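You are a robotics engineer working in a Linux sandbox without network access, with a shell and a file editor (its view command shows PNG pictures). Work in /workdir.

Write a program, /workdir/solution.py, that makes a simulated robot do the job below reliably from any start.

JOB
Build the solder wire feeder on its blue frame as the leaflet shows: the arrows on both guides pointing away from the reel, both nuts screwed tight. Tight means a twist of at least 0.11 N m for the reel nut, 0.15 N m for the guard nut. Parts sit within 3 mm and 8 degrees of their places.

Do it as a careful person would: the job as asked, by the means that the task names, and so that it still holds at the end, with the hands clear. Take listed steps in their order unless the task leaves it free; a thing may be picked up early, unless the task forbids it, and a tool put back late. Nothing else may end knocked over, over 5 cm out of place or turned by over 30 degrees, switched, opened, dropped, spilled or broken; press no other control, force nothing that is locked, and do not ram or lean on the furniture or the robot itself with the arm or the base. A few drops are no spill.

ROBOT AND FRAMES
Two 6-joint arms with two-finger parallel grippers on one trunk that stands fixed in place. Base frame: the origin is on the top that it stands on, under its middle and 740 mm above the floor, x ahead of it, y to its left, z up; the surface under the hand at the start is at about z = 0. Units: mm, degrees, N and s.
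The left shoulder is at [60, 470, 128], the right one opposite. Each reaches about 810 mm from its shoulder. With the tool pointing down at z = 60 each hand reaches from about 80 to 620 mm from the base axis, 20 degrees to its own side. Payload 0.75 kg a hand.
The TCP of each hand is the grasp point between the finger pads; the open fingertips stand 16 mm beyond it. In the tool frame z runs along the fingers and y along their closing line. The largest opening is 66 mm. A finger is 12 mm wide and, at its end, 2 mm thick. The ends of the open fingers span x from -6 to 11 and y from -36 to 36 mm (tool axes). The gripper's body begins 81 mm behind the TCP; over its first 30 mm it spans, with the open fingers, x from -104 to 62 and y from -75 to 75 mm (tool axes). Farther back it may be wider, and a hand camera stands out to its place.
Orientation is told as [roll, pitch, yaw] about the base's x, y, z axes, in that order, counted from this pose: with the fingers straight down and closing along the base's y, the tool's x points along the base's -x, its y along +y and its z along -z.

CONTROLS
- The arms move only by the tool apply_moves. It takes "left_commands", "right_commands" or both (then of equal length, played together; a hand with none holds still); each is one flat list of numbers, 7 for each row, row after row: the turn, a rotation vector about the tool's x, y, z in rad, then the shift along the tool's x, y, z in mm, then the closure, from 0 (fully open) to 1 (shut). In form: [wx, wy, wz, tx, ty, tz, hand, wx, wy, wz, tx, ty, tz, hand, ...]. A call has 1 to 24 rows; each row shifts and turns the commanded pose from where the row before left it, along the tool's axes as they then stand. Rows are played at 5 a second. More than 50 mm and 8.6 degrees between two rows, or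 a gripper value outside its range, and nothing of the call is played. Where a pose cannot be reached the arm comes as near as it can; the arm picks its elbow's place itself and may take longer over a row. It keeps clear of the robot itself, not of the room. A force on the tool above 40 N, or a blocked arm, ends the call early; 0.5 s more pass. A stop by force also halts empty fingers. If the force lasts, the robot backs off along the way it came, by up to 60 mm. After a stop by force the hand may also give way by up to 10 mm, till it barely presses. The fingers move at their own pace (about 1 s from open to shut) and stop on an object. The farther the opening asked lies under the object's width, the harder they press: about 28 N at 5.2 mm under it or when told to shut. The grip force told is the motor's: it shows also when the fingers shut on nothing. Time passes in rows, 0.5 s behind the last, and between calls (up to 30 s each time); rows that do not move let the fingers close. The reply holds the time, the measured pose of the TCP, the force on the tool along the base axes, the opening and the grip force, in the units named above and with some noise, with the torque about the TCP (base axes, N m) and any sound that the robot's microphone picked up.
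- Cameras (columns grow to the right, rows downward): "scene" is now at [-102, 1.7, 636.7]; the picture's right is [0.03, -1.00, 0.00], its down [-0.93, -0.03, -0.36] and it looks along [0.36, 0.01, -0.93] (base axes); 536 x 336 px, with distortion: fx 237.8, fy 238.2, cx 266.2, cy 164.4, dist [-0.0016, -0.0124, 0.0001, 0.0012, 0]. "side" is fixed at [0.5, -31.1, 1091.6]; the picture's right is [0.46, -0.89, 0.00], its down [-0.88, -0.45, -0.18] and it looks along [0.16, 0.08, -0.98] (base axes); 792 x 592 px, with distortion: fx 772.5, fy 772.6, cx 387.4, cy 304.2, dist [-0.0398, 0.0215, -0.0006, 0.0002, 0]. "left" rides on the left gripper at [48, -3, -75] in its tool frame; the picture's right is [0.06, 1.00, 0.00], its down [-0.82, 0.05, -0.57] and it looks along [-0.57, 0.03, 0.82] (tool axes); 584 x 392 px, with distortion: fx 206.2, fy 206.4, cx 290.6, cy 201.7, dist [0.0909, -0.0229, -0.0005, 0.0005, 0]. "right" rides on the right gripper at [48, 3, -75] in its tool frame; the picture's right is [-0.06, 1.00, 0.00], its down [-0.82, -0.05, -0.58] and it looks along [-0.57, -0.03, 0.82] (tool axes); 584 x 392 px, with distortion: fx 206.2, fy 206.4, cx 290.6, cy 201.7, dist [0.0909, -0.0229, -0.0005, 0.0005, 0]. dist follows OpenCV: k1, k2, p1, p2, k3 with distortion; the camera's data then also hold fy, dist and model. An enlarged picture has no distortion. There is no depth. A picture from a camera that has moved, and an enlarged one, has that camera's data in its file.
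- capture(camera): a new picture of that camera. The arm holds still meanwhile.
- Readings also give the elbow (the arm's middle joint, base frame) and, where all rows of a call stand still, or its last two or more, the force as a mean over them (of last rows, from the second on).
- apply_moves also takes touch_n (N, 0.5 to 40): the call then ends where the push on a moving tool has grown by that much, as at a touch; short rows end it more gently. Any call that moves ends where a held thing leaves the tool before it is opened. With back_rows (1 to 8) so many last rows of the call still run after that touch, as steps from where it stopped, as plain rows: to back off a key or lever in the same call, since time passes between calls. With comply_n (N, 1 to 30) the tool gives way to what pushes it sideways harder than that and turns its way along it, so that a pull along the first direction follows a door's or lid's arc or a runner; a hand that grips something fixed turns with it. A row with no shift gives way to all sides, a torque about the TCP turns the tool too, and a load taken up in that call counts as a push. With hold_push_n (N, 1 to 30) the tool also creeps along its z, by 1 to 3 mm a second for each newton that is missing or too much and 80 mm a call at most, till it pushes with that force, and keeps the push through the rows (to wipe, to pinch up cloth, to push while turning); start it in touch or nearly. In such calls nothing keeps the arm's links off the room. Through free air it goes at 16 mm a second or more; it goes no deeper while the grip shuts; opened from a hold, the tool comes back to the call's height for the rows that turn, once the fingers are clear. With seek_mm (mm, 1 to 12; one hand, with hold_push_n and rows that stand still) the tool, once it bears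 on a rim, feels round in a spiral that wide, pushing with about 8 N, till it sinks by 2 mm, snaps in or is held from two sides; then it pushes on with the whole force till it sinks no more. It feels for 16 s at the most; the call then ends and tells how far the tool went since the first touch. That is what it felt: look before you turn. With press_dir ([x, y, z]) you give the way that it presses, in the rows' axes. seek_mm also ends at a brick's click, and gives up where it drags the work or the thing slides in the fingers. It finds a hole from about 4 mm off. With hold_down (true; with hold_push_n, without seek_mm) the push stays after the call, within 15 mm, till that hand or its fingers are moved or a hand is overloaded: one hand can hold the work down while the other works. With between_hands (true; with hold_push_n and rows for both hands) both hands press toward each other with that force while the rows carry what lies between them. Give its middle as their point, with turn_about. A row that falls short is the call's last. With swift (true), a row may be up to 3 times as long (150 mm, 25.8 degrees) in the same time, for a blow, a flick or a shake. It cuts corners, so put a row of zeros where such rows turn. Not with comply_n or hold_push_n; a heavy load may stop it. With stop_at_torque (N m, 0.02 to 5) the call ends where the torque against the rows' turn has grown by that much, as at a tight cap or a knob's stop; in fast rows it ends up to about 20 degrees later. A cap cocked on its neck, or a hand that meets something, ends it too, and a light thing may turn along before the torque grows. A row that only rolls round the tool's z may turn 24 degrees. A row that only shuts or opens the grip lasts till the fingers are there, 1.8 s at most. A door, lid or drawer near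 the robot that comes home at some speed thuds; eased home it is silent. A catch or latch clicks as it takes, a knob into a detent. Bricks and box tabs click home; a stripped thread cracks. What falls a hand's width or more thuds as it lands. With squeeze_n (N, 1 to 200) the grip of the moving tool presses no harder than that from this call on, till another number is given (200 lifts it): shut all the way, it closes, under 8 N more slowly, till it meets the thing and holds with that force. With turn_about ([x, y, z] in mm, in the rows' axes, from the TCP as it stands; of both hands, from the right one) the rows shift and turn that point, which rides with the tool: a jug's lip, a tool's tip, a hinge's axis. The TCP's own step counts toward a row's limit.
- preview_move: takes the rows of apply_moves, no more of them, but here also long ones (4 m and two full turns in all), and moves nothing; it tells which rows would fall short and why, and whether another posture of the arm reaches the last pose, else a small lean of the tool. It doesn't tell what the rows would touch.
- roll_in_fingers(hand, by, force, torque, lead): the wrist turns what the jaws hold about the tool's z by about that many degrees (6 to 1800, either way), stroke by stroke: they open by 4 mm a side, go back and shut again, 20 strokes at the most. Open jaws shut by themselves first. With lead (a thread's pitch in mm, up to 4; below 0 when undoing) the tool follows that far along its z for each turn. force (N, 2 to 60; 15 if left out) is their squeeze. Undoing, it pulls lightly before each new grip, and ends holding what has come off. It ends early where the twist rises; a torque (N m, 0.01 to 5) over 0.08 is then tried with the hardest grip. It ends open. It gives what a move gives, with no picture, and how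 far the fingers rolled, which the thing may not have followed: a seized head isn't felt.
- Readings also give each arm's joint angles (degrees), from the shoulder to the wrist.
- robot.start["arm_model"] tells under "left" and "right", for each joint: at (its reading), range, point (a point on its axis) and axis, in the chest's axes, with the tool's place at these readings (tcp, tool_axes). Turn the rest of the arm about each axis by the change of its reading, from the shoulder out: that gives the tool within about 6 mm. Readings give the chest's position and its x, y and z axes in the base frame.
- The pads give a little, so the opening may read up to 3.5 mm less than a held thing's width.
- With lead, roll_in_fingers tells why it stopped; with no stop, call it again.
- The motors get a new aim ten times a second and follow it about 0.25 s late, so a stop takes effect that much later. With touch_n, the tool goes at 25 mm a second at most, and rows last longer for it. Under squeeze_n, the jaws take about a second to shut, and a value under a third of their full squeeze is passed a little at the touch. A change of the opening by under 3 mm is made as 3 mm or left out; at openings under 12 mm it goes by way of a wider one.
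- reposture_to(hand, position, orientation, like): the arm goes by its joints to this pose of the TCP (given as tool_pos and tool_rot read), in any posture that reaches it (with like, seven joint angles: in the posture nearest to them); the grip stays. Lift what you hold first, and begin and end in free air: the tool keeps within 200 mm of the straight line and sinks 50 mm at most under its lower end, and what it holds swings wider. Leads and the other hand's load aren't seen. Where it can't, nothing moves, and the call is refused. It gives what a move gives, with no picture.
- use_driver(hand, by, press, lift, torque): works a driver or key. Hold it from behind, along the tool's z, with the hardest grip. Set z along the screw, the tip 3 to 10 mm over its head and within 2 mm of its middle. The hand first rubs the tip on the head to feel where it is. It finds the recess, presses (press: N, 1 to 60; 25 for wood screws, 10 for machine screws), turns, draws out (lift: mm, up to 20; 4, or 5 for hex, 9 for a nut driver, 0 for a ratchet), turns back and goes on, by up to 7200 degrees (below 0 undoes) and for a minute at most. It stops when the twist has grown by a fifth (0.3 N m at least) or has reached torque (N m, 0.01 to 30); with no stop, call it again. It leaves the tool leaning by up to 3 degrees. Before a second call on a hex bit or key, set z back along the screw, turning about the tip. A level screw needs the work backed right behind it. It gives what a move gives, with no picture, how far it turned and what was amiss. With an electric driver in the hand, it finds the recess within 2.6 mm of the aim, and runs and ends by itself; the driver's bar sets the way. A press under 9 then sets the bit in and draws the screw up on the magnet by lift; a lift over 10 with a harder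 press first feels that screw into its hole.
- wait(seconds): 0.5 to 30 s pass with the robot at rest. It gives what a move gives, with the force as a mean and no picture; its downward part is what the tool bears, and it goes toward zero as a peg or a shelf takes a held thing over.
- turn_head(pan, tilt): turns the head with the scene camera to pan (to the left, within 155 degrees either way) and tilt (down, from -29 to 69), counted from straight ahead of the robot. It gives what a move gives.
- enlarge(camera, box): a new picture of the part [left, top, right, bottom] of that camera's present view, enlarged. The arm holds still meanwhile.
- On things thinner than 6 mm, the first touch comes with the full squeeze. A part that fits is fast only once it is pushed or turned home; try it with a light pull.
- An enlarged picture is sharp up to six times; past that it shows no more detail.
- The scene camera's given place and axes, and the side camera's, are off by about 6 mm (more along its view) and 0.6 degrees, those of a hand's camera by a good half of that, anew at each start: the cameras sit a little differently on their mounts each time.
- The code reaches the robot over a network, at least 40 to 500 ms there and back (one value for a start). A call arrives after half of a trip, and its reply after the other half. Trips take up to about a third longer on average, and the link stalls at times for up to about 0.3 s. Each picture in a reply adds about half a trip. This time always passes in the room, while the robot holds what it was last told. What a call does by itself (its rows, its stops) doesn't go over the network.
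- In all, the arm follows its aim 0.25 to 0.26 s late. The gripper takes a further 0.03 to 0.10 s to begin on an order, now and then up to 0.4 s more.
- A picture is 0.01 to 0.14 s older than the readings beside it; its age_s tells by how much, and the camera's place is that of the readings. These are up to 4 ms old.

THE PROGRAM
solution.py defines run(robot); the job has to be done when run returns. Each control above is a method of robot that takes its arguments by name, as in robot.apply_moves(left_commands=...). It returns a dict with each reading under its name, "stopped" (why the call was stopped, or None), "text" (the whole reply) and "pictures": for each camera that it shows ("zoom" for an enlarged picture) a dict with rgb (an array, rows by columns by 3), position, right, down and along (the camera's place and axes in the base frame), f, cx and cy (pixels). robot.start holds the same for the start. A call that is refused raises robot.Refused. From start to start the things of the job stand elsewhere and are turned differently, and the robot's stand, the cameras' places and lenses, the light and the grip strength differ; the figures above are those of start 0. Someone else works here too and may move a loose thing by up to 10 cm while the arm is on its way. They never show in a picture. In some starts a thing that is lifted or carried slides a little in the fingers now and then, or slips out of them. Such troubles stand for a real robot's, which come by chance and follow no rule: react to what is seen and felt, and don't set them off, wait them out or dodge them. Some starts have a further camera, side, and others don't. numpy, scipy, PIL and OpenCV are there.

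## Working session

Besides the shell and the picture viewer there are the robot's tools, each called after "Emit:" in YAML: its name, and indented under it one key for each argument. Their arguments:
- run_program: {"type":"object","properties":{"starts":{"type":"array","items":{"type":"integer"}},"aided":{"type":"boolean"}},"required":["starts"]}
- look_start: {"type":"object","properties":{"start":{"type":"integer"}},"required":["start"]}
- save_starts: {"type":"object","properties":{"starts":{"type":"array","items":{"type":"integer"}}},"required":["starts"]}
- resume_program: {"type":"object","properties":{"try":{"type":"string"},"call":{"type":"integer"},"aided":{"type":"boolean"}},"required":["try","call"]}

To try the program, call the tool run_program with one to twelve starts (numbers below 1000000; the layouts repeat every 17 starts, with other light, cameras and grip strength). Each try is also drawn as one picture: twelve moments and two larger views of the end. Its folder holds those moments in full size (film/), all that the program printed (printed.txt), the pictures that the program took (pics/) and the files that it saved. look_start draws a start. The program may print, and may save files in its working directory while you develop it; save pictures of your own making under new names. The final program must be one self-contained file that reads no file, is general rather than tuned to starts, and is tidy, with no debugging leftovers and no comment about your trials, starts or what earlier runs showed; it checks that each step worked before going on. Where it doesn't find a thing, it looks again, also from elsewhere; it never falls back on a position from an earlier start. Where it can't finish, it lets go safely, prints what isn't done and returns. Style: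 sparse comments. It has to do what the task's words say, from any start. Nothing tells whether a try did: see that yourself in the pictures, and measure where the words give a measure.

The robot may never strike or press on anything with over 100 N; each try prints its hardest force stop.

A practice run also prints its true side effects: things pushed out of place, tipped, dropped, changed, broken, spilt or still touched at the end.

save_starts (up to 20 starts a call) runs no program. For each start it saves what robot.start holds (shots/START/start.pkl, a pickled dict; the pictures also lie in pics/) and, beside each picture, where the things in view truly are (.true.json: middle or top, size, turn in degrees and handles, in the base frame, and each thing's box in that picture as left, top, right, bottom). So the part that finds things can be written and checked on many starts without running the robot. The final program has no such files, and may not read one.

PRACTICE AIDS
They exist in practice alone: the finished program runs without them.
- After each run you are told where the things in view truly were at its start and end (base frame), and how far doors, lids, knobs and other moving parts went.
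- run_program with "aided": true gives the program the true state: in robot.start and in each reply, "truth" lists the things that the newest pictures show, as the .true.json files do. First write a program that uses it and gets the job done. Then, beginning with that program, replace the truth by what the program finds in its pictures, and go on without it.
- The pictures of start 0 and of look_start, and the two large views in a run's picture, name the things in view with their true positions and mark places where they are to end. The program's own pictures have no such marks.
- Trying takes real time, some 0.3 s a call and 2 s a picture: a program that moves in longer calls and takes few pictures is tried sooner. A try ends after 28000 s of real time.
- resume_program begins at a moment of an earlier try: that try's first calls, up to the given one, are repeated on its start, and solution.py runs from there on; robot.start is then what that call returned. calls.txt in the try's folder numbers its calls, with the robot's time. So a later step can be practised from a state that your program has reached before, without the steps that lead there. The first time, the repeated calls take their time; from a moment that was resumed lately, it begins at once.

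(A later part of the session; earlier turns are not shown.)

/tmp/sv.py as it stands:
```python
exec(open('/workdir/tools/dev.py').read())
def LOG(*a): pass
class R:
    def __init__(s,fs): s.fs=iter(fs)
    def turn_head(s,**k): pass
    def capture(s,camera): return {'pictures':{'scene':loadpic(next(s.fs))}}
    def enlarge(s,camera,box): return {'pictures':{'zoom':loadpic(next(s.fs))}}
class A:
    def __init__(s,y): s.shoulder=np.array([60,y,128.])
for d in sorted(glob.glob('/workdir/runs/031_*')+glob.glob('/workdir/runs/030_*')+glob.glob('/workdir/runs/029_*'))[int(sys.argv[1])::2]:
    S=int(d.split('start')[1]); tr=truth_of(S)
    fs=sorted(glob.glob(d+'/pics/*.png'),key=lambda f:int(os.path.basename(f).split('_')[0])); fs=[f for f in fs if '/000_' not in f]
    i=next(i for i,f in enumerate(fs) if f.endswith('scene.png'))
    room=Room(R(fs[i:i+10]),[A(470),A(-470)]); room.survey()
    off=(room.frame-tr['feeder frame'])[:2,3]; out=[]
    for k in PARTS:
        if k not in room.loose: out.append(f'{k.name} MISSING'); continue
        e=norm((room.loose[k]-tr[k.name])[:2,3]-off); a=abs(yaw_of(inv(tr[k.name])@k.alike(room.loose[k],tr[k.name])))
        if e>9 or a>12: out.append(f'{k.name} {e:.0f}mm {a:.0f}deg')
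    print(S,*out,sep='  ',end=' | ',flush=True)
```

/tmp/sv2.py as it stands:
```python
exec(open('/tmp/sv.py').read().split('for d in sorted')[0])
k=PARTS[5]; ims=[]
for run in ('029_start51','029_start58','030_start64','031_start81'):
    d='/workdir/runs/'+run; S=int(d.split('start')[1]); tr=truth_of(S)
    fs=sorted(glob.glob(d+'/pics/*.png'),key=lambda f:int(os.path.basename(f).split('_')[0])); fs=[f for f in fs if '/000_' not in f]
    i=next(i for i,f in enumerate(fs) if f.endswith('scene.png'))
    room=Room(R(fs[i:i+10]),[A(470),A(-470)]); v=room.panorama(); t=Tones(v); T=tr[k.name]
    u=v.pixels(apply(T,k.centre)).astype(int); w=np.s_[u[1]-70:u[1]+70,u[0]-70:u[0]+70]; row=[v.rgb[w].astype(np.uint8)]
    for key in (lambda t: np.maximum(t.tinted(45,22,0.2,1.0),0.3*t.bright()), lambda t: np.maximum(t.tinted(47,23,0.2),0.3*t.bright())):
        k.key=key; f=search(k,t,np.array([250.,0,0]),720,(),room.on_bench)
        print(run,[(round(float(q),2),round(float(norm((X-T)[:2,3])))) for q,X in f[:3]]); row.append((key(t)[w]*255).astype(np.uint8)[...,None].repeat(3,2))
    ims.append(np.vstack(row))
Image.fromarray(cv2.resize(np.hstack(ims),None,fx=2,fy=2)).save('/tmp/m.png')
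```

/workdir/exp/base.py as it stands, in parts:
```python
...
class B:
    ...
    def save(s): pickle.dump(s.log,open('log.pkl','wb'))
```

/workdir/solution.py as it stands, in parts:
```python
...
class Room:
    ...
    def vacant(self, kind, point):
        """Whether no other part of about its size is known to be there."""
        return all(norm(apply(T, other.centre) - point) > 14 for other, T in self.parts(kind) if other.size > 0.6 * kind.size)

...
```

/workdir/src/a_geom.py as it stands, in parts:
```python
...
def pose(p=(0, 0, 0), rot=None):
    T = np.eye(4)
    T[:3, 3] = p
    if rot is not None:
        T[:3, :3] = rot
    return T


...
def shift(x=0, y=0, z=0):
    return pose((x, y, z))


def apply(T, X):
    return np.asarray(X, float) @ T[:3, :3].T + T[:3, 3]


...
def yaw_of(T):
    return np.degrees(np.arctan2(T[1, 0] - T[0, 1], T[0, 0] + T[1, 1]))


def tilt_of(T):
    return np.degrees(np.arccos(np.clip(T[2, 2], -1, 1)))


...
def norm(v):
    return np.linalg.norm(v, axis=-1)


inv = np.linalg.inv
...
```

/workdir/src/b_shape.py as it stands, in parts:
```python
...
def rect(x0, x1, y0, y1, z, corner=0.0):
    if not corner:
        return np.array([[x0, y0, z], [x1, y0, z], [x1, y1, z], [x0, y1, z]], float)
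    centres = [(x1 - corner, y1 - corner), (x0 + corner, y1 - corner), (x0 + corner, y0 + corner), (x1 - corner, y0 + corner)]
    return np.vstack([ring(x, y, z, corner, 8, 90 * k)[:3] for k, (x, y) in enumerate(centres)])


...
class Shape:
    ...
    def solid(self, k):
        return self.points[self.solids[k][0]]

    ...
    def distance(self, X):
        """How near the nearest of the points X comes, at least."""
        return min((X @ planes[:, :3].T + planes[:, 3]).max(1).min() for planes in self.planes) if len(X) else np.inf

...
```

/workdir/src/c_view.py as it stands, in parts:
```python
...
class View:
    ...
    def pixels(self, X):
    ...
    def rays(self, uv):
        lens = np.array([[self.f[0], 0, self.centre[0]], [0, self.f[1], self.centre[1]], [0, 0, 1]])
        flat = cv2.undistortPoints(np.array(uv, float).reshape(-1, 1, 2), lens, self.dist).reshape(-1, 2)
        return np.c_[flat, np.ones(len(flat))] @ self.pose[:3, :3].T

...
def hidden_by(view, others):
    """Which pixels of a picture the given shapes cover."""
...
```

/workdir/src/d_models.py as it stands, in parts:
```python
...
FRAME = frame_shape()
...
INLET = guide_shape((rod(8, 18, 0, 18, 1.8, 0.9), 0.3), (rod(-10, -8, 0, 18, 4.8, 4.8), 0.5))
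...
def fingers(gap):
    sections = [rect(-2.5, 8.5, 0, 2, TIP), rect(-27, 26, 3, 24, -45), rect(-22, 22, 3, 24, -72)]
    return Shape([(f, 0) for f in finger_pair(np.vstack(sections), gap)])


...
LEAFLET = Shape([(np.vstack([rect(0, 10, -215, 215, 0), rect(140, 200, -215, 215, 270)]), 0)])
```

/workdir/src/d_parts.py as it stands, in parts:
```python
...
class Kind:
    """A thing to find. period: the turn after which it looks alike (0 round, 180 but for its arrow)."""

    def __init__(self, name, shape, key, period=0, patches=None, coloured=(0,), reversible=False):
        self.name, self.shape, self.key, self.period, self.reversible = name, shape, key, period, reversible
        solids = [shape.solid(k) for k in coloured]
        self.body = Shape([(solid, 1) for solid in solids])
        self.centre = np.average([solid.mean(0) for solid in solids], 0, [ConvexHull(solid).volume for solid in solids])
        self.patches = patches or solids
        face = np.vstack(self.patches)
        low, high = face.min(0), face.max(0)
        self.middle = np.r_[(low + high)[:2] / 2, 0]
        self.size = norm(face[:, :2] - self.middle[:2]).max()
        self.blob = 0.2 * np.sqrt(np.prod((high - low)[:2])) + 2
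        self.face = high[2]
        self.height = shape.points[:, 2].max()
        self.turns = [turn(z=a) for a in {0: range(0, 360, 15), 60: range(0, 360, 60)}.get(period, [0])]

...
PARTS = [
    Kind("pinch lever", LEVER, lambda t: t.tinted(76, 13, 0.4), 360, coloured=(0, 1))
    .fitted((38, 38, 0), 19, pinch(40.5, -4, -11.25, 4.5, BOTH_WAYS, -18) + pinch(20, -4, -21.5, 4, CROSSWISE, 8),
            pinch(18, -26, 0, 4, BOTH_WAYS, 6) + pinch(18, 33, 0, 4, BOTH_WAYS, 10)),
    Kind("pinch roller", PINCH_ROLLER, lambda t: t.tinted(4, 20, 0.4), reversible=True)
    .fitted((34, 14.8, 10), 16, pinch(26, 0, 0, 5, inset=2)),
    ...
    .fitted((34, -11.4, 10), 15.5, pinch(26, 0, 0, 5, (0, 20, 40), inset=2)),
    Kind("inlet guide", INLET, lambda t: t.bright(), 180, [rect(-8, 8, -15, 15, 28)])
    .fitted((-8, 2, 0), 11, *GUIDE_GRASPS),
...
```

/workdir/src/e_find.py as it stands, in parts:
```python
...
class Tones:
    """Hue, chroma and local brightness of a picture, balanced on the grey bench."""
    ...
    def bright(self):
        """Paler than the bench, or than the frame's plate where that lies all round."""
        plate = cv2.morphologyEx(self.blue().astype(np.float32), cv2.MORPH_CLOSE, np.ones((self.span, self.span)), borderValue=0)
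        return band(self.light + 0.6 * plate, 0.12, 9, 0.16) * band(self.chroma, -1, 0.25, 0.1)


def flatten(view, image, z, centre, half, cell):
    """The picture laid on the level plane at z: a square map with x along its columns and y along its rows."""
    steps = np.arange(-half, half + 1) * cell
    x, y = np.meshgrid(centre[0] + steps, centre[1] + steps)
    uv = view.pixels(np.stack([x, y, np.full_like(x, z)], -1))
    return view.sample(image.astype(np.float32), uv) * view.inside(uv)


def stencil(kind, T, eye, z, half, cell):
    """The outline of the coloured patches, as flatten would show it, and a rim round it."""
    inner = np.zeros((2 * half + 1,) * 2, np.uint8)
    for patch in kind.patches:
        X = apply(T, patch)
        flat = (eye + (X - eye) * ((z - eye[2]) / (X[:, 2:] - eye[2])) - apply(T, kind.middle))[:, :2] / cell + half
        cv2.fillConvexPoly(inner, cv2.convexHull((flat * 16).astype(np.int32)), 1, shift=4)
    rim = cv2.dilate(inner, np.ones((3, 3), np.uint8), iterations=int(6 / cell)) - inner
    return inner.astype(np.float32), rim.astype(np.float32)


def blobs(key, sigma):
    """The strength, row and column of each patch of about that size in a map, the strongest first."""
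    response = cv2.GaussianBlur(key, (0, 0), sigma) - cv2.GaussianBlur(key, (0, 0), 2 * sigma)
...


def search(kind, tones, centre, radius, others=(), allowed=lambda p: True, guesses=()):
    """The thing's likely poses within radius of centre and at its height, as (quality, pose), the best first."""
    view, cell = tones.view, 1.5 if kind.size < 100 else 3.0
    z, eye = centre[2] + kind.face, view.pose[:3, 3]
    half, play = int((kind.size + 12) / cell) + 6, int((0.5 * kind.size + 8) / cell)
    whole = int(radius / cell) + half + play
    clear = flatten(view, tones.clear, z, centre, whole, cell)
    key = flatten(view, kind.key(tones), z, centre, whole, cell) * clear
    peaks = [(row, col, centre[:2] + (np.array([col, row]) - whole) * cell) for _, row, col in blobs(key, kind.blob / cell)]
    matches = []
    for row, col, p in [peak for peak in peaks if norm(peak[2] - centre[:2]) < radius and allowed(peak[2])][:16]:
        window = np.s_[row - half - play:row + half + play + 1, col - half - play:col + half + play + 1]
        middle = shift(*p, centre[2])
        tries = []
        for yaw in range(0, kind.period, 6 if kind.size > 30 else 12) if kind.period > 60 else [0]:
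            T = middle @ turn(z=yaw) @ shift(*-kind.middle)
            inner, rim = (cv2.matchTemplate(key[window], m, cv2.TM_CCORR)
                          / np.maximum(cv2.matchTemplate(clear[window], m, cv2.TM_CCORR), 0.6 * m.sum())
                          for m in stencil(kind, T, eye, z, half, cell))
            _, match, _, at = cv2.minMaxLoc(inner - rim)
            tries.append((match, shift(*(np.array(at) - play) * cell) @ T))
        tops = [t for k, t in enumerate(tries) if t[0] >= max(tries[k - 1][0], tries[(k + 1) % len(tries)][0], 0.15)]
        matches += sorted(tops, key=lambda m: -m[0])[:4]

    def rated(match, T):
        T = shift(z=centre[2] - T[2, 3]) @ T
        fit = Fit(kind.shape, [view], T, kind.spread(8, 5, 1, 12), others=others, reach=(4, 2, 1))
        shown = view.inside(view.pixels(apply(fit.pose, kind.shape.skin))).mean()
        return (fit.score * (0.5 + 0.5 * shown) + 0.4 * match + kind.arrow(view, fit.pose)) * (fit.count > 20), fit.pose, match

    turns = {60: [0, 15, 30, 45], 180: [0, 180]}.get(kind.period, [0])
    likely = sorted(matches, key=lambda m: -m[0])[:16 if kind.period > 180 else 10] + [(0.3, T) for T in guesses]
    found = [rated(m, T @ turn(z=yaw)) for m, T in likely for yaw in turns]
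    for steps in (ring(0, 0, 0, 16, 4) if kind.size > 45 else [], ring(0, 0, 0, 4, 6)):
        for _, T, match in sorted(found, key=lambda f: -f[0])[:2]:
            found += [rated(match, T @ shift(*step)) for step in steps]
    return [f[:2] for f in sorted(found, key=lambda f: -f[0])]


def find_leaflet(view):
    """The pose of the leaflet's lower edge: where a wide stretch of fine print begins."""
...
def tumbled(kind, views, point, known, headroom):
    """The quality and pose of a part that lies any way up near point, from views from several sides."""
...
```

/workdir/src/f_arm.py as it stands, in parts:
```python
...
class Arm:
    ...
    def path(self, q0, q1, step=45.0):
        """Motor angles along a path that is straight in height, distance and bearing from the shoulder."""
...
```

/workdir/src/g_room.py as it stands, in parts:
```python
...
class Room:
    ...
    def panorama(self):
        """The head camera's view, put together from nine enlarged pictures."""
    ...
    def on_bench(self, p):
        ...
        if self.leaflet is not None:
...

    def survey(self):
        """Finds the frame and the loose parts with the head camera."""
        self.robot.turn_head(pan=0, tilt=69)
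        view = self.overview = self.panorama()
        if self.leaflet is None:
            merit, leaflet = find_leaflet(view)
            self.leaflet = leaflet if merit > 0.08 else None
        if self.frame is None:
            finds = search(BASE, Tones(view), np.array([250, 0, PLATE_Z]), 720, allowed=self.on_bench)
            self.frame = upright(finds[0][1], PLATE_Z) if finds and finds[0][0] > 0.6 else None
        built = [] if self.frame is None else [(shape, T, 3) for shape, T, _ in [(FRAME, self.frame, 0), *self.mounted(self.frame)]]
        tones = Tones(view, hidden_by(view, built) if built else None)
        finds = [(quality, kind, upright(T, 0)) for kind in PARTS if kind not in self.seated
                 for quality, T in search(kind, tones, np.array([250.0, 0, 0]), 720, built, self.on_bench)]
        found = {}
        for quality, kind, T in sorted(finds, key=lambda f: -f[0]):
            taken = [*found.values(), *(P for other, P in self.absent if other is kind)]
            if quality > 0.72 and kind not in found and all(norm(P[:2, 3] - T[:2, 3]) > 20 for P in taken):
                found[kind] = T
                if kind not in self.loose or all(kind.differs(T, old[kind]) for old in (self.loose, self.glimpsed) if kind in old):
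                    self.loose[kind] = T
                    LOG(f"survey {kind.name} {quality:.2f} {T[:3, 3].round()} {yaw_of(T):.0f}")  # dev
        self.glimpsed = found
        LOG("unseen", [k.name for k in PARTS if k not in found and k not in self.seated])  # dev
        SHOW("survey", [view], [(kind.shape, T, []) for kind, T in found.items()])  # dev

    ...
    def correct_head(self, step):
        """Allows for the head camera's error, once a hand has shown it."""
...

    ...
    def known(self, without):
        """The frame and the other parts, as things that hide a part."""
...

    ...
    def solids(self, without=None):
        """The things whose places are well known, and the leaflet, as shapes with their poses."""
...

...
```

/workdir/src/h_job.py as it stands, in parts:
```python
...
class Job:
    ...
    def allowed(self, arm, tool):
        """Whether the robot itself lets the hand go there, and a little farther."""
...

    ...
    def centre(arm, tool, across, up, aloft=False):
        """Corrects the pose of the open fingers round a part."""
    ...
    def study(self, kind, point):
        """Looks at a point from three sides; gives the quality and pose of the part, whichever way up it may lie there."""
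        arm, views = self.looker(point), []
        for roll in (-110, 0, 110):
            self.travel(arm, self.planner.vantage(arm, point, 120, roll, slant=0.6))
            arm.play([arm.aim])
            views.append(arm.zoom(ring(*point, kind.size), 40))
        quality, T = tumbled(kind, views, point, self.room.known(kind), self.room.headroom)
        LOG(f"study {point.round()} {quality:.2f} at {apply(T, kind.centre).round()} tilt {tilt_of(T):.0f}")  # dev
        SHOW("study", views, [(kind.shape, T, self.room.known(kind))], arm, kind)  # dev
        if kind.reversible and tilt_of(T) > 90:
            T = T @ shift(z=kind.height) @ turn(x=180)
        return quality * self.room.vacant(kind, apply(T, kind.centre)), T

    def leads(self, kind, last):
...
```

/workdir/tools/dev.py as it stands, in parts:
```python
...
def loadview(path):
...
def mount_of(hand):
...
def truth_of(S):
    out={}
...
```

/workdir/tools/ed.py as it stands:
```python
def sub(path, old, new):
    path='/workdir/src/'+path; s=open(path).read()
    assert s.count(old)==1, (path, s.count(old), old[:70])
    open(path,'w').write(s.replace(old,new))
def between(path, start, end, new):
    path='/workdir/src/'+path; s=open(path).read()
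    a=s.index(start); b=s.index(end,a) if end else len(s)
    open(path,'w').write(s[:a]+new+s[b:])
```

```bash
cd /workdir; cat > /tmp/k8.py <<'E'
exec(open('/tmp/sv.py').read().split('for d in sorted')[0])
kind=PARTS[3]; rows=[]
for S,p in ((109,(266,125)),(114,(345,-173))):
    d=f'/workdir/runs/039_start{S}'; tr=truth_of(S)
    fs=sorted(glob.glob(d+'/pics/*.png'),key=lambda f:int(os.path.basename(f).split('_')[0])); fs=[f for f in fs if '/000_' not in f]
    i=[i for i,f in enumerate(fs) if f.endswith('scene.png')][4]
    room=Room(R(fs[i:i+10]),[A(470),A(-470)]); v=room.panorama(); t=Tones(v)
    m,room.leaflet=find_leaflet(v); print('leaflet',round(m,2),room.leaflet[:2,3].round(),round(yaw_of(room.leaflet)))
    u=v.pixels(np.array([[*p,14.]]))[0].astype(int); w=np.s_[u[1]-70:u[1]+70,u[0]-100:u[0]+100]
    g=lambda a: np.repeat((np.clip(a,0,1)*255).astype(np.uint8)[...,None],3,-1)
    rows.append(cv2.resize(np.hstack([v.rgb[w].astype(np.uint8),g(t.bright()[w]),g(t.light[w]+.5)]),None,fx=3,fy=3,interpolation=cv2.INTER_CUBIC))
    r=search(kind,t,np.array([*p,0.]),40,guesses=[tr[kind.name]]); print(S,[(round(float(q),2),T[:3,3].round(),round(yaw_of(T))) for q,T in r[:3]],'truth yaw',round(yaw_of(tr[kind.name])))
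    key=flatten(v,kind.key(t),28,np.array([250.,0,0]),520,1.5)
    pk=[(round(float(s),2),(np.array([250,0])+(np.array([c,r_])-520)*1.5)) for s,r_,c in blobs(key,kind.blob/1.5)]
    pk=[(s,q.round()) for s,q in pk if room.on_bench(q)]; print(len(pk),pk[:22])
Image.fromarray(np.vstack(rows)).save('/tmp/m.png')
E
python3 /tmp/k8.py
```

```text
leaflet 0.22 [379.  13.] -4
109 [(1.27, array([259., 125.,  -1.]), 104), (1.27, array([259., 125.,  -1.]), 104), (1.27, array([258., 125.,  -1.]), 104)] truth yaw 104
96 [(0.44, array([   1., -654.])), (0.37, array([241., 120.])), (0.35, array([280.,   3.])), (0.34, array([ 120., -606.])), (0.34, array([ 164., -456.])), (0.33, array([ -23., -543.])), (0.33, array([ 361., -182.])), (0.32, array([ 100., -652.])), (0.32, array([ 126., -578.])), (0.31, array([  22., -608.])), (0.31, array([ 274., -104.])), (0.3, array([  10., -574.])), (0.3, array([ 326., -320.])), (0.28, array([ 334., -130.])), (0.27, array([721., 622.])), (0.27, array([ 560., -412.])), (0.27, array([ 598., -333.])), (0.26, array([386., 204.])), (0.26, array([ 282., -298.])), (0.26, array([696., 452.])), (0.26, array([ 169., -312.])), (0.25, array([ 180., -300.]))]
leaflet 0.24 [445.  72.] 4
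114 [(1.28, array([ 338., -177.,   -1.]), -67), (1.28, array([ 338., -177.,   -1.]), -67), (1.28, array([ 338., -177.,   -1.]), -67)] truth yaw -66
100 [(0.39, array([-18., 536.])), (0.38, array([172., 442.])), (0.38, array([ 337., -226.])), (0.37, array([190.,  72.])), (0.37, array([ 632., -352.])), (0.35, array([ 318., -174.])), (0.34, array([214., 100.])), (0.34, array([ 632., -422.])), (0.34, array([502., 496.])), (0.33, array([ 332., -258.])), (0.33, array([282., 214.])), (0.33, array([-92.,  52.])), (0.33, array([258., 100.])), (0.32, array([522., 666.])), (0.32, array([186., -94.])), (0.32, array([116., -33.])), (0.32, array([190., 104.])), (0.32, array([ 452., -117.])), (0.31, array([258., -20.])), (0.3, array([-92., 348.])), (0.3, array([468., 666.])), (0.3, array([235., 243.]))]
```

View /tmp/m.png

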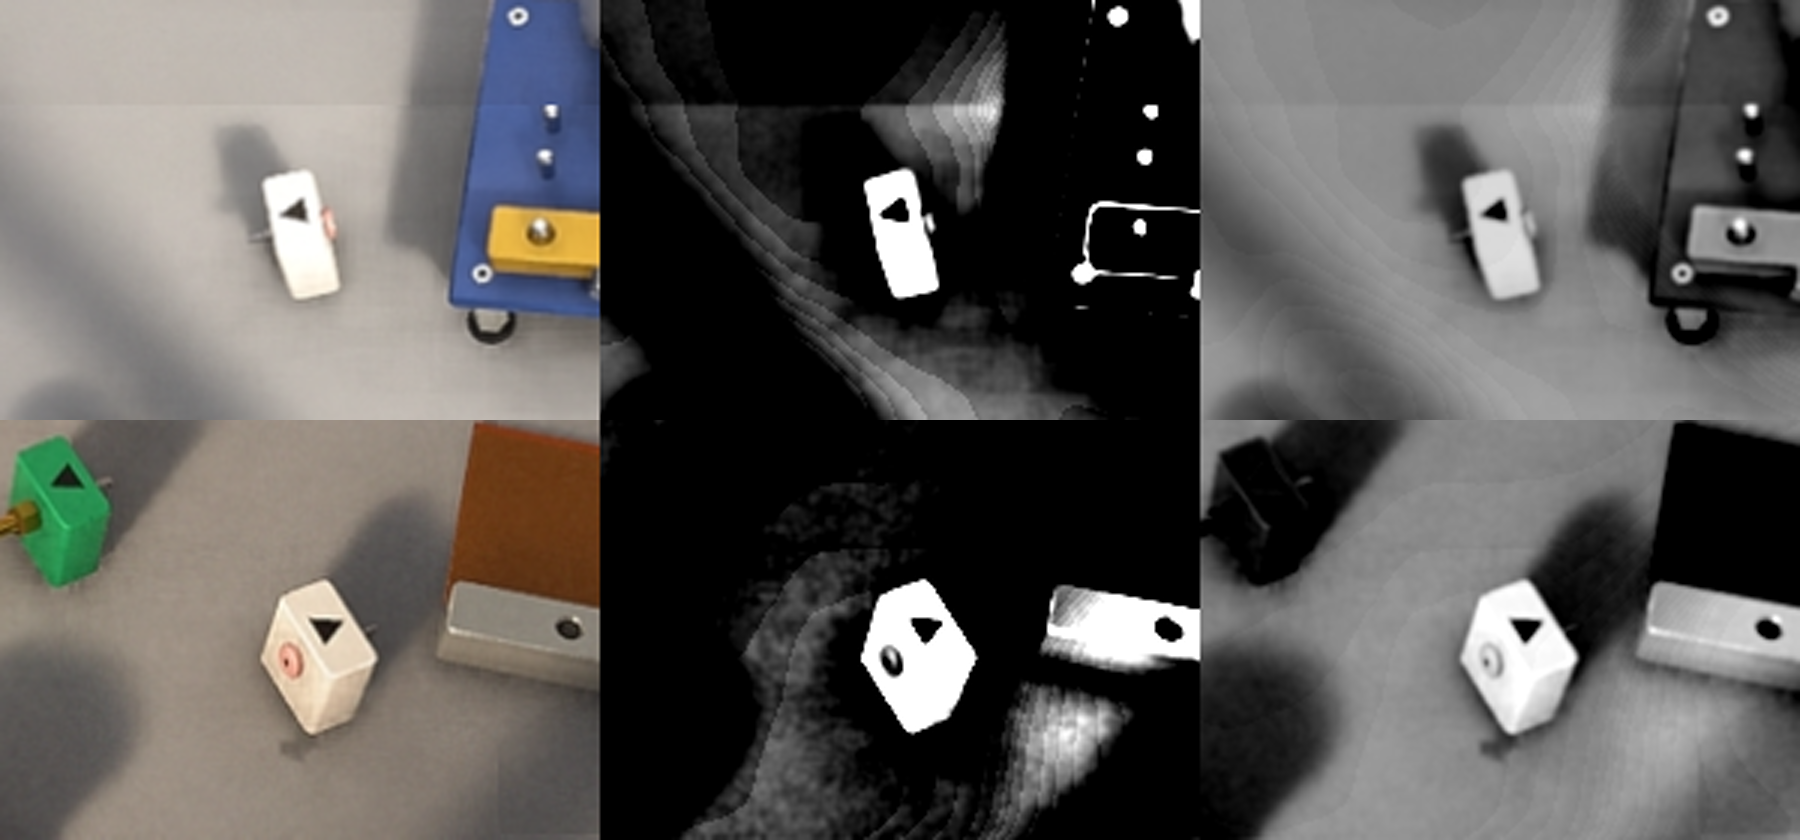

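```bash
cd /workdir; cat > /tmp/e4.py <<'E'
import sys; sys.path.insert(0,'/workdir/tools')
from ed import sub
sub('d_parts.py','''key, period=0, patches=None, coloured=(0,), reversible=False):''','''key, period=0, patches=(), coloured=(0,), reversible=False):''')
sub('d_parts.py','''        self.patches = patches or solids
        face = np.vstack(self.patches)
''','''        self.outlines = [[patch] for patch in patches] or [solids]
        face = np.vstack(self.outlines[0])
''')
sub('d_parts.py','''180, [rect(-8, 8, -15, 15, 28)])''','''180, [rect(-8, 8, -15, 15, 28), INLET.solid(0)])''')
sub('d_parts.py','''    """A thing to find. period: the turn after which it looks alike (0 round, 180 but for its arrow)."""
''','''    """A thing to find.

    period is the turn after which it looks alike (0 round, 180 but for its arrow). Its colour may fill
    any one of patches, depending on the light, or else fills the coloured solids.
    """
''')
sub('e_find.py','''def stencil(kind, T, eye, z, half, cell):
    """The outline of the coloured patches, as flatten would show it, and a rim round it."""''','''def stencil(kind, patches, T, eye, z, half, cell):
    """The outline of coloured patches, as flatten would show it, and a rim round it."""''')
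sub('e_find.py','''    for patch in kind.patches:''','''    for patch in patches:''')
sub('e_find.py','''    matches = []
    for row, col, p in [peak for peak in peaks if norm(peak[2] - centre[:2]) < radius and allowed(peak[2])][:16]:
''','''    peaks = [peak for peak in peaks if norm(peak[2] - centre[:2]) < radius and allowed(peak[2])][:16]
    matches = []
    for (row, col, p), patches in itertools.product(peaks, kind.outlines):
''')
sub('e_find.py','''stencil(kind, T, eye, z, half, cell))
''','''stencil(kind, patches, T, eye, z, half, cell))
''')
sub('e_find.py','''[:16 if kind.period > 180 else 10]''','''[:16 if kind.period > 180 else 10 * len(kind.outlines)]''')
sub('g_room.py','''            if quality > 0.72 and kind not in found and all(norm(P[:2, 3] - T[:2, 3]) > 20 for P in taken):
''','''            if quality < 0.72 or kind in found or any(norm(P[:2, 3] - T[:2, 3]) < 20 for P in taken):
                continue
            if all(other.shape.distance(apply(inv(P) @ T, [kind.middle])) > 2 for other, P in found.items()):
''')
E
python3 /tmp/e4.py; grep -n "\.patches" src/*.py; sed -n '/def distance/,/^$/p' src/b_shape.py
cat > /tmp/k9.py <<'E'
exec(open('/tmp/sv.py').read().split('for d in sorted')[0])
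cv2.setNumThreads(1)
kind=PARTS[3]; both=kind.outlines
ds=sorted(glob.glob('/workdir/runs/039_*')+glob.glob('/workdir/runs/037_*')+glob.glob('/workdir/runs/035_*')+glob.glob('/workdir/runs/031_*'))[::-1]
for d in ds[int(sys.argv[1])::2]:
    S=int(d.split('start')[1]); tr=truth_of(S)
    fs=sorted(glob.glob(d+'/pics/*.png'),key=lambda f:int(os.path.basename(f).split('_')[0])); fs=[f for f in fs if '/000_' not in f]
    i=next(i for i,f in enumerate(fs) if f.endswith('scene.png'))
    room=Room(R(fs[i:i+10]),[A(470),A(-470)]); v=room.panorama(); m,L=find_leaflet(v); room.leaflet=L if m>.08 else None
    built=[(FRAME,tr['feeder frame'],6)]; t=Tones(v,hidden_by(v,built)); out=[]
    for kind.outlines in (both[:1],both):
        t0=time.time(); q,T=search(kind,t,np.array([250.,0,0]),720,built,room.on_bench)[0]
        out.append(f'{q:.2f} {norm((T-tr[kind.name])[:2,3]):3.0f}mm {abs(yaw_of(inv(tr[kind.name])@T)):3.0f}deg {time.time()-t0:.1f}s')
    print(S,*out,sep='  |  ',flush=True)
E
export OMP_NUM_THREADS=1 OPENBLAS_NUM_THREADS=1; (python3 /tmp/k9.py 0 > /tmp/o0.txt & python3 /tmp/k9.py 1 > /tmp/o1.txt; wait); sort -n /tmp/o0.txt /tmp/o1.txt
```

```text
    def distance(self, X):
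        """How near the nearest of the points X comes, at least."""
        return min((X @ planes[:, :3].T + planes[:, 3]).max(1).min() for planes in self.planes) if len(X) else np.inf

75  |  1.30   5mm   0deg 1.1s  |  1.30   5mm   0deg 2.2s
76  |  1.32  15mm   0deg 1.7s  |  1.32  15mm   0deg 1.8s
77  |  1.28  11mm   1deg 1.2s  |  1.31  12mm   1deg 2.2s
78  |  1.26  15mm   1deg 1.4s  |  1.31  15mm   1deg 2.1s
79  |  1.22   1mm   0deg 1.2s  |  1.22   1mm   0deg 2.0s
80  |  1.28   8mm   1deg 1.2s  |  1.28   8mm   1deg 2.1s
81  |  1.33   5mm   1deg 1.4s  |  1.33   5mm   1deg 2.0s
82  |  1.27   7mm   0deg 1.4s  |  1.27   7mm   0deg 2.0s
83  |  1.33   8mm   0deg 1.2s  |  1.33   8mm   0deg 2.1s
84  |  1.36   4mm   1deg 1.4s  |  1.36   4mm   1deg 2.1s
84  |  1.37   5mm   1deg 1.3s  |  1.37   5mm   1deg 2.0s
85  |  1.38   5mm   0deg 1.3s  |  1.38   5mm   0deg 2.1s
86  |  1.31   7mm   0deg 1.3s  |  1.31   7mm   0deg 2.0s
87  |  1.32   7mm   0deg 1.3s  |  1.32   7mm   0deg 2.1s
88  |  1.18   5mm   1deg 1.1s  |  1.18   5mm   1deg 1.6s
88  |  1.19   4mm   1deg 1.3s  |  1.19   4mm   1deg 2.1s
89  |  1.27   4mm   0deg 1.3s  |  1.27   4mm   0deg 2.1s
90  |  1.33   7mm   0deg 1.3s  |  1.33   7mm   0deg 2.1s
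91  |  1.36   8mm   1deg 1.3s  |  1.36   8mm   1deg 2.2s
92  |  1.30   6mm   1deg 1.4s  |  1.32   6mm   1deg 2.2s
93  |  1.32  19mm   1deg 1.4s  |  1.32  19mm   1deg 2.2s
94  |  1.25   4mm   0deg 1.3s  |  1.25   4mm   0deg 2.1s
95  |  1.31   1mm   0deg 1.5s  |  1.31   1mm   0deg 2.3s
96  |  1.31  10mm   0deg 1.4s  |  1.31  10mm   0deg 2.3s
97  |  1.33   2mm   0deg 1.4s  |  1.33   2mm   0deg 2.0s
98  |  1.31   8mm   0deg 1.3s  |  1.31   8mm   0deg 2.0s
99  |  1.26   4mm   1deg 1.3s  |  1.26   4mm   1deg 2.0s
100  |  1.26   4mm   1deg 1.3s  |  1.28   4mm   1deg 2.1s
101  |  1.39  18mm   1deg 1.2s  |  1.39  18mm   1deg 2.0s
102  |  1.34  10mm   0deg 1.1s  |  1.34  10mm   0deg 2.0s
102  |  1.34  10mm   0deg 1.4s  |  1.34  10mm   0deg 2.1s
103  |  1.29  12mm   1deg 1.2s  |  1.29  12mm   1deg 1.9s
104  |  1.25   6mm   1deg 1.4s  |  1.25   6mm   1deg 2.2s
105  |  1.30  10mm   1deg 1.3s  |  1.30  10mm   1deg 2.0s
106  |  1.24   6mm   0deg 1.0s  |  1.24   6mm   0deg 1.9s
107  |  1.30   2mm   0deg 1.0s  |  1.30   2mm   0deg 1.9s
108  |  1.27  13mm   2deg 1.2s  |  1.27  13mm   2deg 1.8s
109  |  0.81 451mm 173deg 1.2s  |  1.34   7mm   0deg 2.0s
110  |  1.31  14mm   0deg 1.2s  |  1.31  14mm   0deg 1.9s
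111  |  1.29   5mm   1deg 1.1s  |  1.29   5mm   1deg 1.8s
112  |  1.26   4mm   0deg 1.1s  |  1.26   4mm   0deg 1.8s
113  |  1.34   4mm   0deg 1.1s  |  1.34   4mm   0deg 1.8s
114  |  0.84  99mm  52deg 1.4s  |  1.34   8mm   1deg 2.1s
115  |  1.31   6mm   0deg 1.3s  |  1.31   6mm   0deg 2.2s
116  |  1.31   6mm   1deg 1.4s  |  1.31   6mm   1deg 2.2s
117  |  1.33   4mm   1deg 1.2s  |  1.33   4mm   1deg 1.8s
118  |  0.61 314mm 179deg 1.4s  |  1.37  12mm   0deg 2.1s
119  |  1.37  11mm   0deg 1.5s  |  1.37  11mm   0deg 2.1s
```

```bash
cd /workdir; cat > /tmp/k10.py <<'E'
exec(open('/tmp/sv.py').read().split('for d in sorted')[0])
kind=PARTS[3]; d='/workdir/runs/039_start109'; tr=truth_of(109)
fs=sorted(glob.glob(d+'/pics/*.png'),key=lambda f:int(os.path.basename(f).split('_')[0])); fs=[f for f in fs if '/000_' not in f]
i=[i for i,f in enumerate(fs) if f.endswith('scene.png')][4]
room=Room(R(fs[i:i+10]),[A(470),A(-470)]); room.seated=PARTS[:3]; room.survey()
print({k.name:(T[:2,3].round(),tr[k.name][:2,3].round()) for k,T in room.loose.items()})
room.correct_head(shift(*(tr['feeder frame']-room.frame)[:2,3])); room.frame=tr['feeder frame']
print('leaflet',room.leaflet[:2,3].round(),yaw_of(room.leaflet))
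for ns in ((413,416,419),(423,426,429)):
    views=[]
    for n in ns:
        v=loadview(d+f'/pics/{n}_zoom.png'); v.tool=v.pose@inv(mount_of('right')); v.fingers=(fingers(66),v.tool,1.5); views.append(v)
    A_=sum(np.eye(3)-np.outer(r,r) for r in (v.rays(np.array([v.size/2]))[0]/norm(v.rays(np.array([v.size/2]))[0]) for v in views))
    b=sum((np.eye(3)-np.outer(r,r))@v.pose[:3,3] for v,r in ((v,v.rays(np.array([v.size/2]))[0]/norm(v.rays(np.array([v.size/2]))[0])) for v in views))
    point=np.linalg.solve(A_,b)
    q,T=tumbled(kind,views,point,room.known(kind),room.headroom); c=apply(T,kind.centre)
    print(ns,point.round(),round(q,2),c.round(),round(tilt_of(T)),'in leaflet frame',apply(inv(room.leaflet),c).round(),'dist',LEAFLET.distance(apply(inv(room.leaflet),c[None])))
E
python3 /tmp/k10.py
```

```text
{'inlet guide': (array([259., 125.]), array([266., 125.])), 'outlet guide': (array([ 284., -240.]), array([ 289., -236.])), 'reel nut': (array([174., 186.]), array([178., 185.])), 'cork brake disc': (array([ 71., 298.]), array([ 78., 299.])), 'roller guard': (array([ 352., -327.]), array([ 357., -323.])), 'wire reel': (array([85., 50.]), array([91., 51.])), 'guard nut': (array([ 191., -254.]), array([ 197., -250.]))}
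leaflet [384.  14.] -4.0
(413, 416, 419) [386. -91.   8.] 0.45 [387. -50.  32.] 18 in leaflet frame [  7. -63.  32.] dist 8.315091141945901
(423, 426, 429) [391. -57.  27.] 0.42 [396. -55.  21.] 109 in leaflet frame [ 17. -68.  21.] dist -5.192040427204693
```

```bash
cd /workdir; python3 - <<'E'
import sys; sys.path.insert(0,'/workdir/tools')
from ed import sub
sub('h_job.py','''        return quality * self.room.vacant(kind, apply(T, kind.centre)), T
''','''        centre = apply(T, kind.centre)
        return quality * (self.room.vacant(kind, centre) and self.room.on_bench(centre[:2])), T
''')
s=open('/tmp/sv.py').read().replace("glob.glob('/workdir/runs/031_*')+glob.glob('/workdir/runs/030_*')+glob.glob('/workdir/runs/029_*')","glob.glob('/workdir/runs/039_*')+glob.glob('/workdir/runs/037_*')+glob.glob('/workdir/runs/035_*')")
open('/tmp/sv2.py','w').write(s)
E
export OMP_NUM_THREADS=1 OPENBLAS_NUM_THREADS=1; (python3 /tmp/sv2.py 0 > /tmp/o0.txt & python3 /tmp/sv2.py 1 > /tmp/o1.txt; wait); cat /tmp/o0.txt /tmp/o1.txt; echo; python3 tools/build.py final; python3 tools/lint.py | grep -v "unused local\|in top"; python3 /tmp/smoke.py | tail -4; python3 /tmp/k10.py | tail -2; diff /tmp/final_039.py solution.py; cp solution.py /tmp/final_040.py; cp -r src src_bak10
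```

```text
84 | 88  drive roller 4mm 28deg  reel nut 9mm 0deg | 90 | 92  pinch lever 10mm 0deg  drive roller 0mm 21deg | 94 | 96 | 100 | 102  drive roller 1mm 13deg | 104 | 106  pinch lever 11mm 1deg  drive roller 9mm 26deg  reel nut 12mm 0deg | 108 | 98 | 102  drive roller 1mm 14deg | 110  drive roller 2mm 14deg | 112 | 114 | 116  guard nut 9mm 0deg | 118 | 87  drive roller 2mm 18deg | 89  drive roller 2mm 14deg | 91 | 93 | 95 | 97  drive roller 5mm 14deg | 101 | 103  drive roller 2mm 14deg | 105 | 107  drive roller 4mm 22deg | 88  drive roller 4mm 25deg  reel nut 9mm 0deg | 99 | 109 | 111  drive roller 4mm 29deg | 113 | 115 | 117 | 119  drive roller 10mm 26deg | 
1905 lines
unused globals ['run']
unknown attrs ['Refused', '_replace', 'apply_moves', 'arm', 'capture', 'enlarge', 'equations', 'final', 'pick', 'preview_move', 'reposture_to', 'simplices', 'start', 'turn_head', 'volume', 'width', 'x']
unused defs/attrs ['run']
long lines []
0 reel nut left
sweep [-158.  152.] -128
[]
/workdir/runs/024_start6/pics/469_right.png [(np.float64(1.09), array([ 403., -250.,   -2.])), (np.float64(1.09), array([ 403., -250.,   -2.]))] 0.5716960430145264
(413, 416, 419) [386. -91.   8.] 0.45 [387. -50.  32.] 18 in leaflet frame [  7. -63.  32.] dist 8.315091141945901
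(423, 426, 429) [391. -57.  27.] 0.42 [396. -55.  21.] 109 in leaflet frame [ 17. -68.  21.] dist -5.192040427204693
432c432
<     """A thing to find. period: the turn after which it looks alike (0 round, 180 but for its arrow)."""
---
>     """A thing to find.
434c434,438
<     def __init__(self, name, shape, key, period=0, patches=None, coloured=(0,), reversible=False):
---
>     period is the turn after which it looks alike (0 round, 180 but for its arrow). Its colour may fill
>     any one of patches, depending on the light, or else fills the coloured solids.
>     """
> 
>     def __init__(self, name, shape, key, period=0, patches=(), coloured=(0,), reversible=False):
439,440c443,444
<         self.patches = patches or solids
<         face = np.vstack(self.patches)
---
>         self.outlines = [[patch] for patch in patches] or [solids]
>         face = np.vstack(self.outlines[0])
519c523
<     Kind("inlet guide", INLET, lambda t: t.bright(), 180, [rect(-8, 8, -15, 15, 28)])
---
>     Kind("inlet guide", INLET, lambda t: t.bright(), 180, [rect(-8, 8, -15, 15, 28), INLET.solid(0)])
590,591c594,595
< def stencil(kind, T, eye, z, half, cell):
<     """The outline of the coloured patches, as flatten would show it, and a rim round it."""
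---
> def stencil(kind, patches, T, eye, z, half, cell):
>     """The outline of coloured patches, as flatten would show it, and a rim round it."""
593c597
<     for patch in kind.patches:
---
>     for patch in patches:
616a621
>     peaks = [peak for peak in peaks if norm(peak[2] - centre[:2]) < radius and allowed(peak[2])][:16]
618c623
<     for row, col, p in [peak for peak in peaks if norm(peak[2] - centre[:2]) < radius and allowed(peak[2])][:16]:
---
>     for (row, col, p), patches in itertools.product(peaks, kind.outlines):
626c631
<                           for m in stencil(kind, T, eye, z, half, cell))
---
>                           for m in stencil(kind, patches, T, eye, z, half, cell))
639c644
<     likely = sorted(matches, key=lambda m: -m[0])[:16 if kind.period > 180 else 10] + [(0.3, T) for T in guesses]
---
>     likely = sorted(matches, key=lambda m: -m[0])[:16 if kind.period > 180 else 10 * len(kind.outlines)] + [(0.3, T) for T in guesses]
1066c1071,1073
<             if quality > 0.72 and kind not in found and all(norm(P[:2, 3] - T[:2, 3]) > 20 for P in taken):
---
>             if quality < 0.72 or kind in found or any(norm(P[:2, 3] - T[:2, 3]) < 20 for P in taken):
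>                 continue
>             if all(other.shape.distance(apply(inv(P) @ T, [kind.middle])) > 2 for other, P in found.items()):
1764c1771,1772
<         return quality * self.room.vacant(kind, apply(T, kind.centre)), T
---
>         centre = apply(T, kind.centre)
>         return quality * (self.room.vacant(kind, centre) and self.room.on_bench(centre[:2])), T
```

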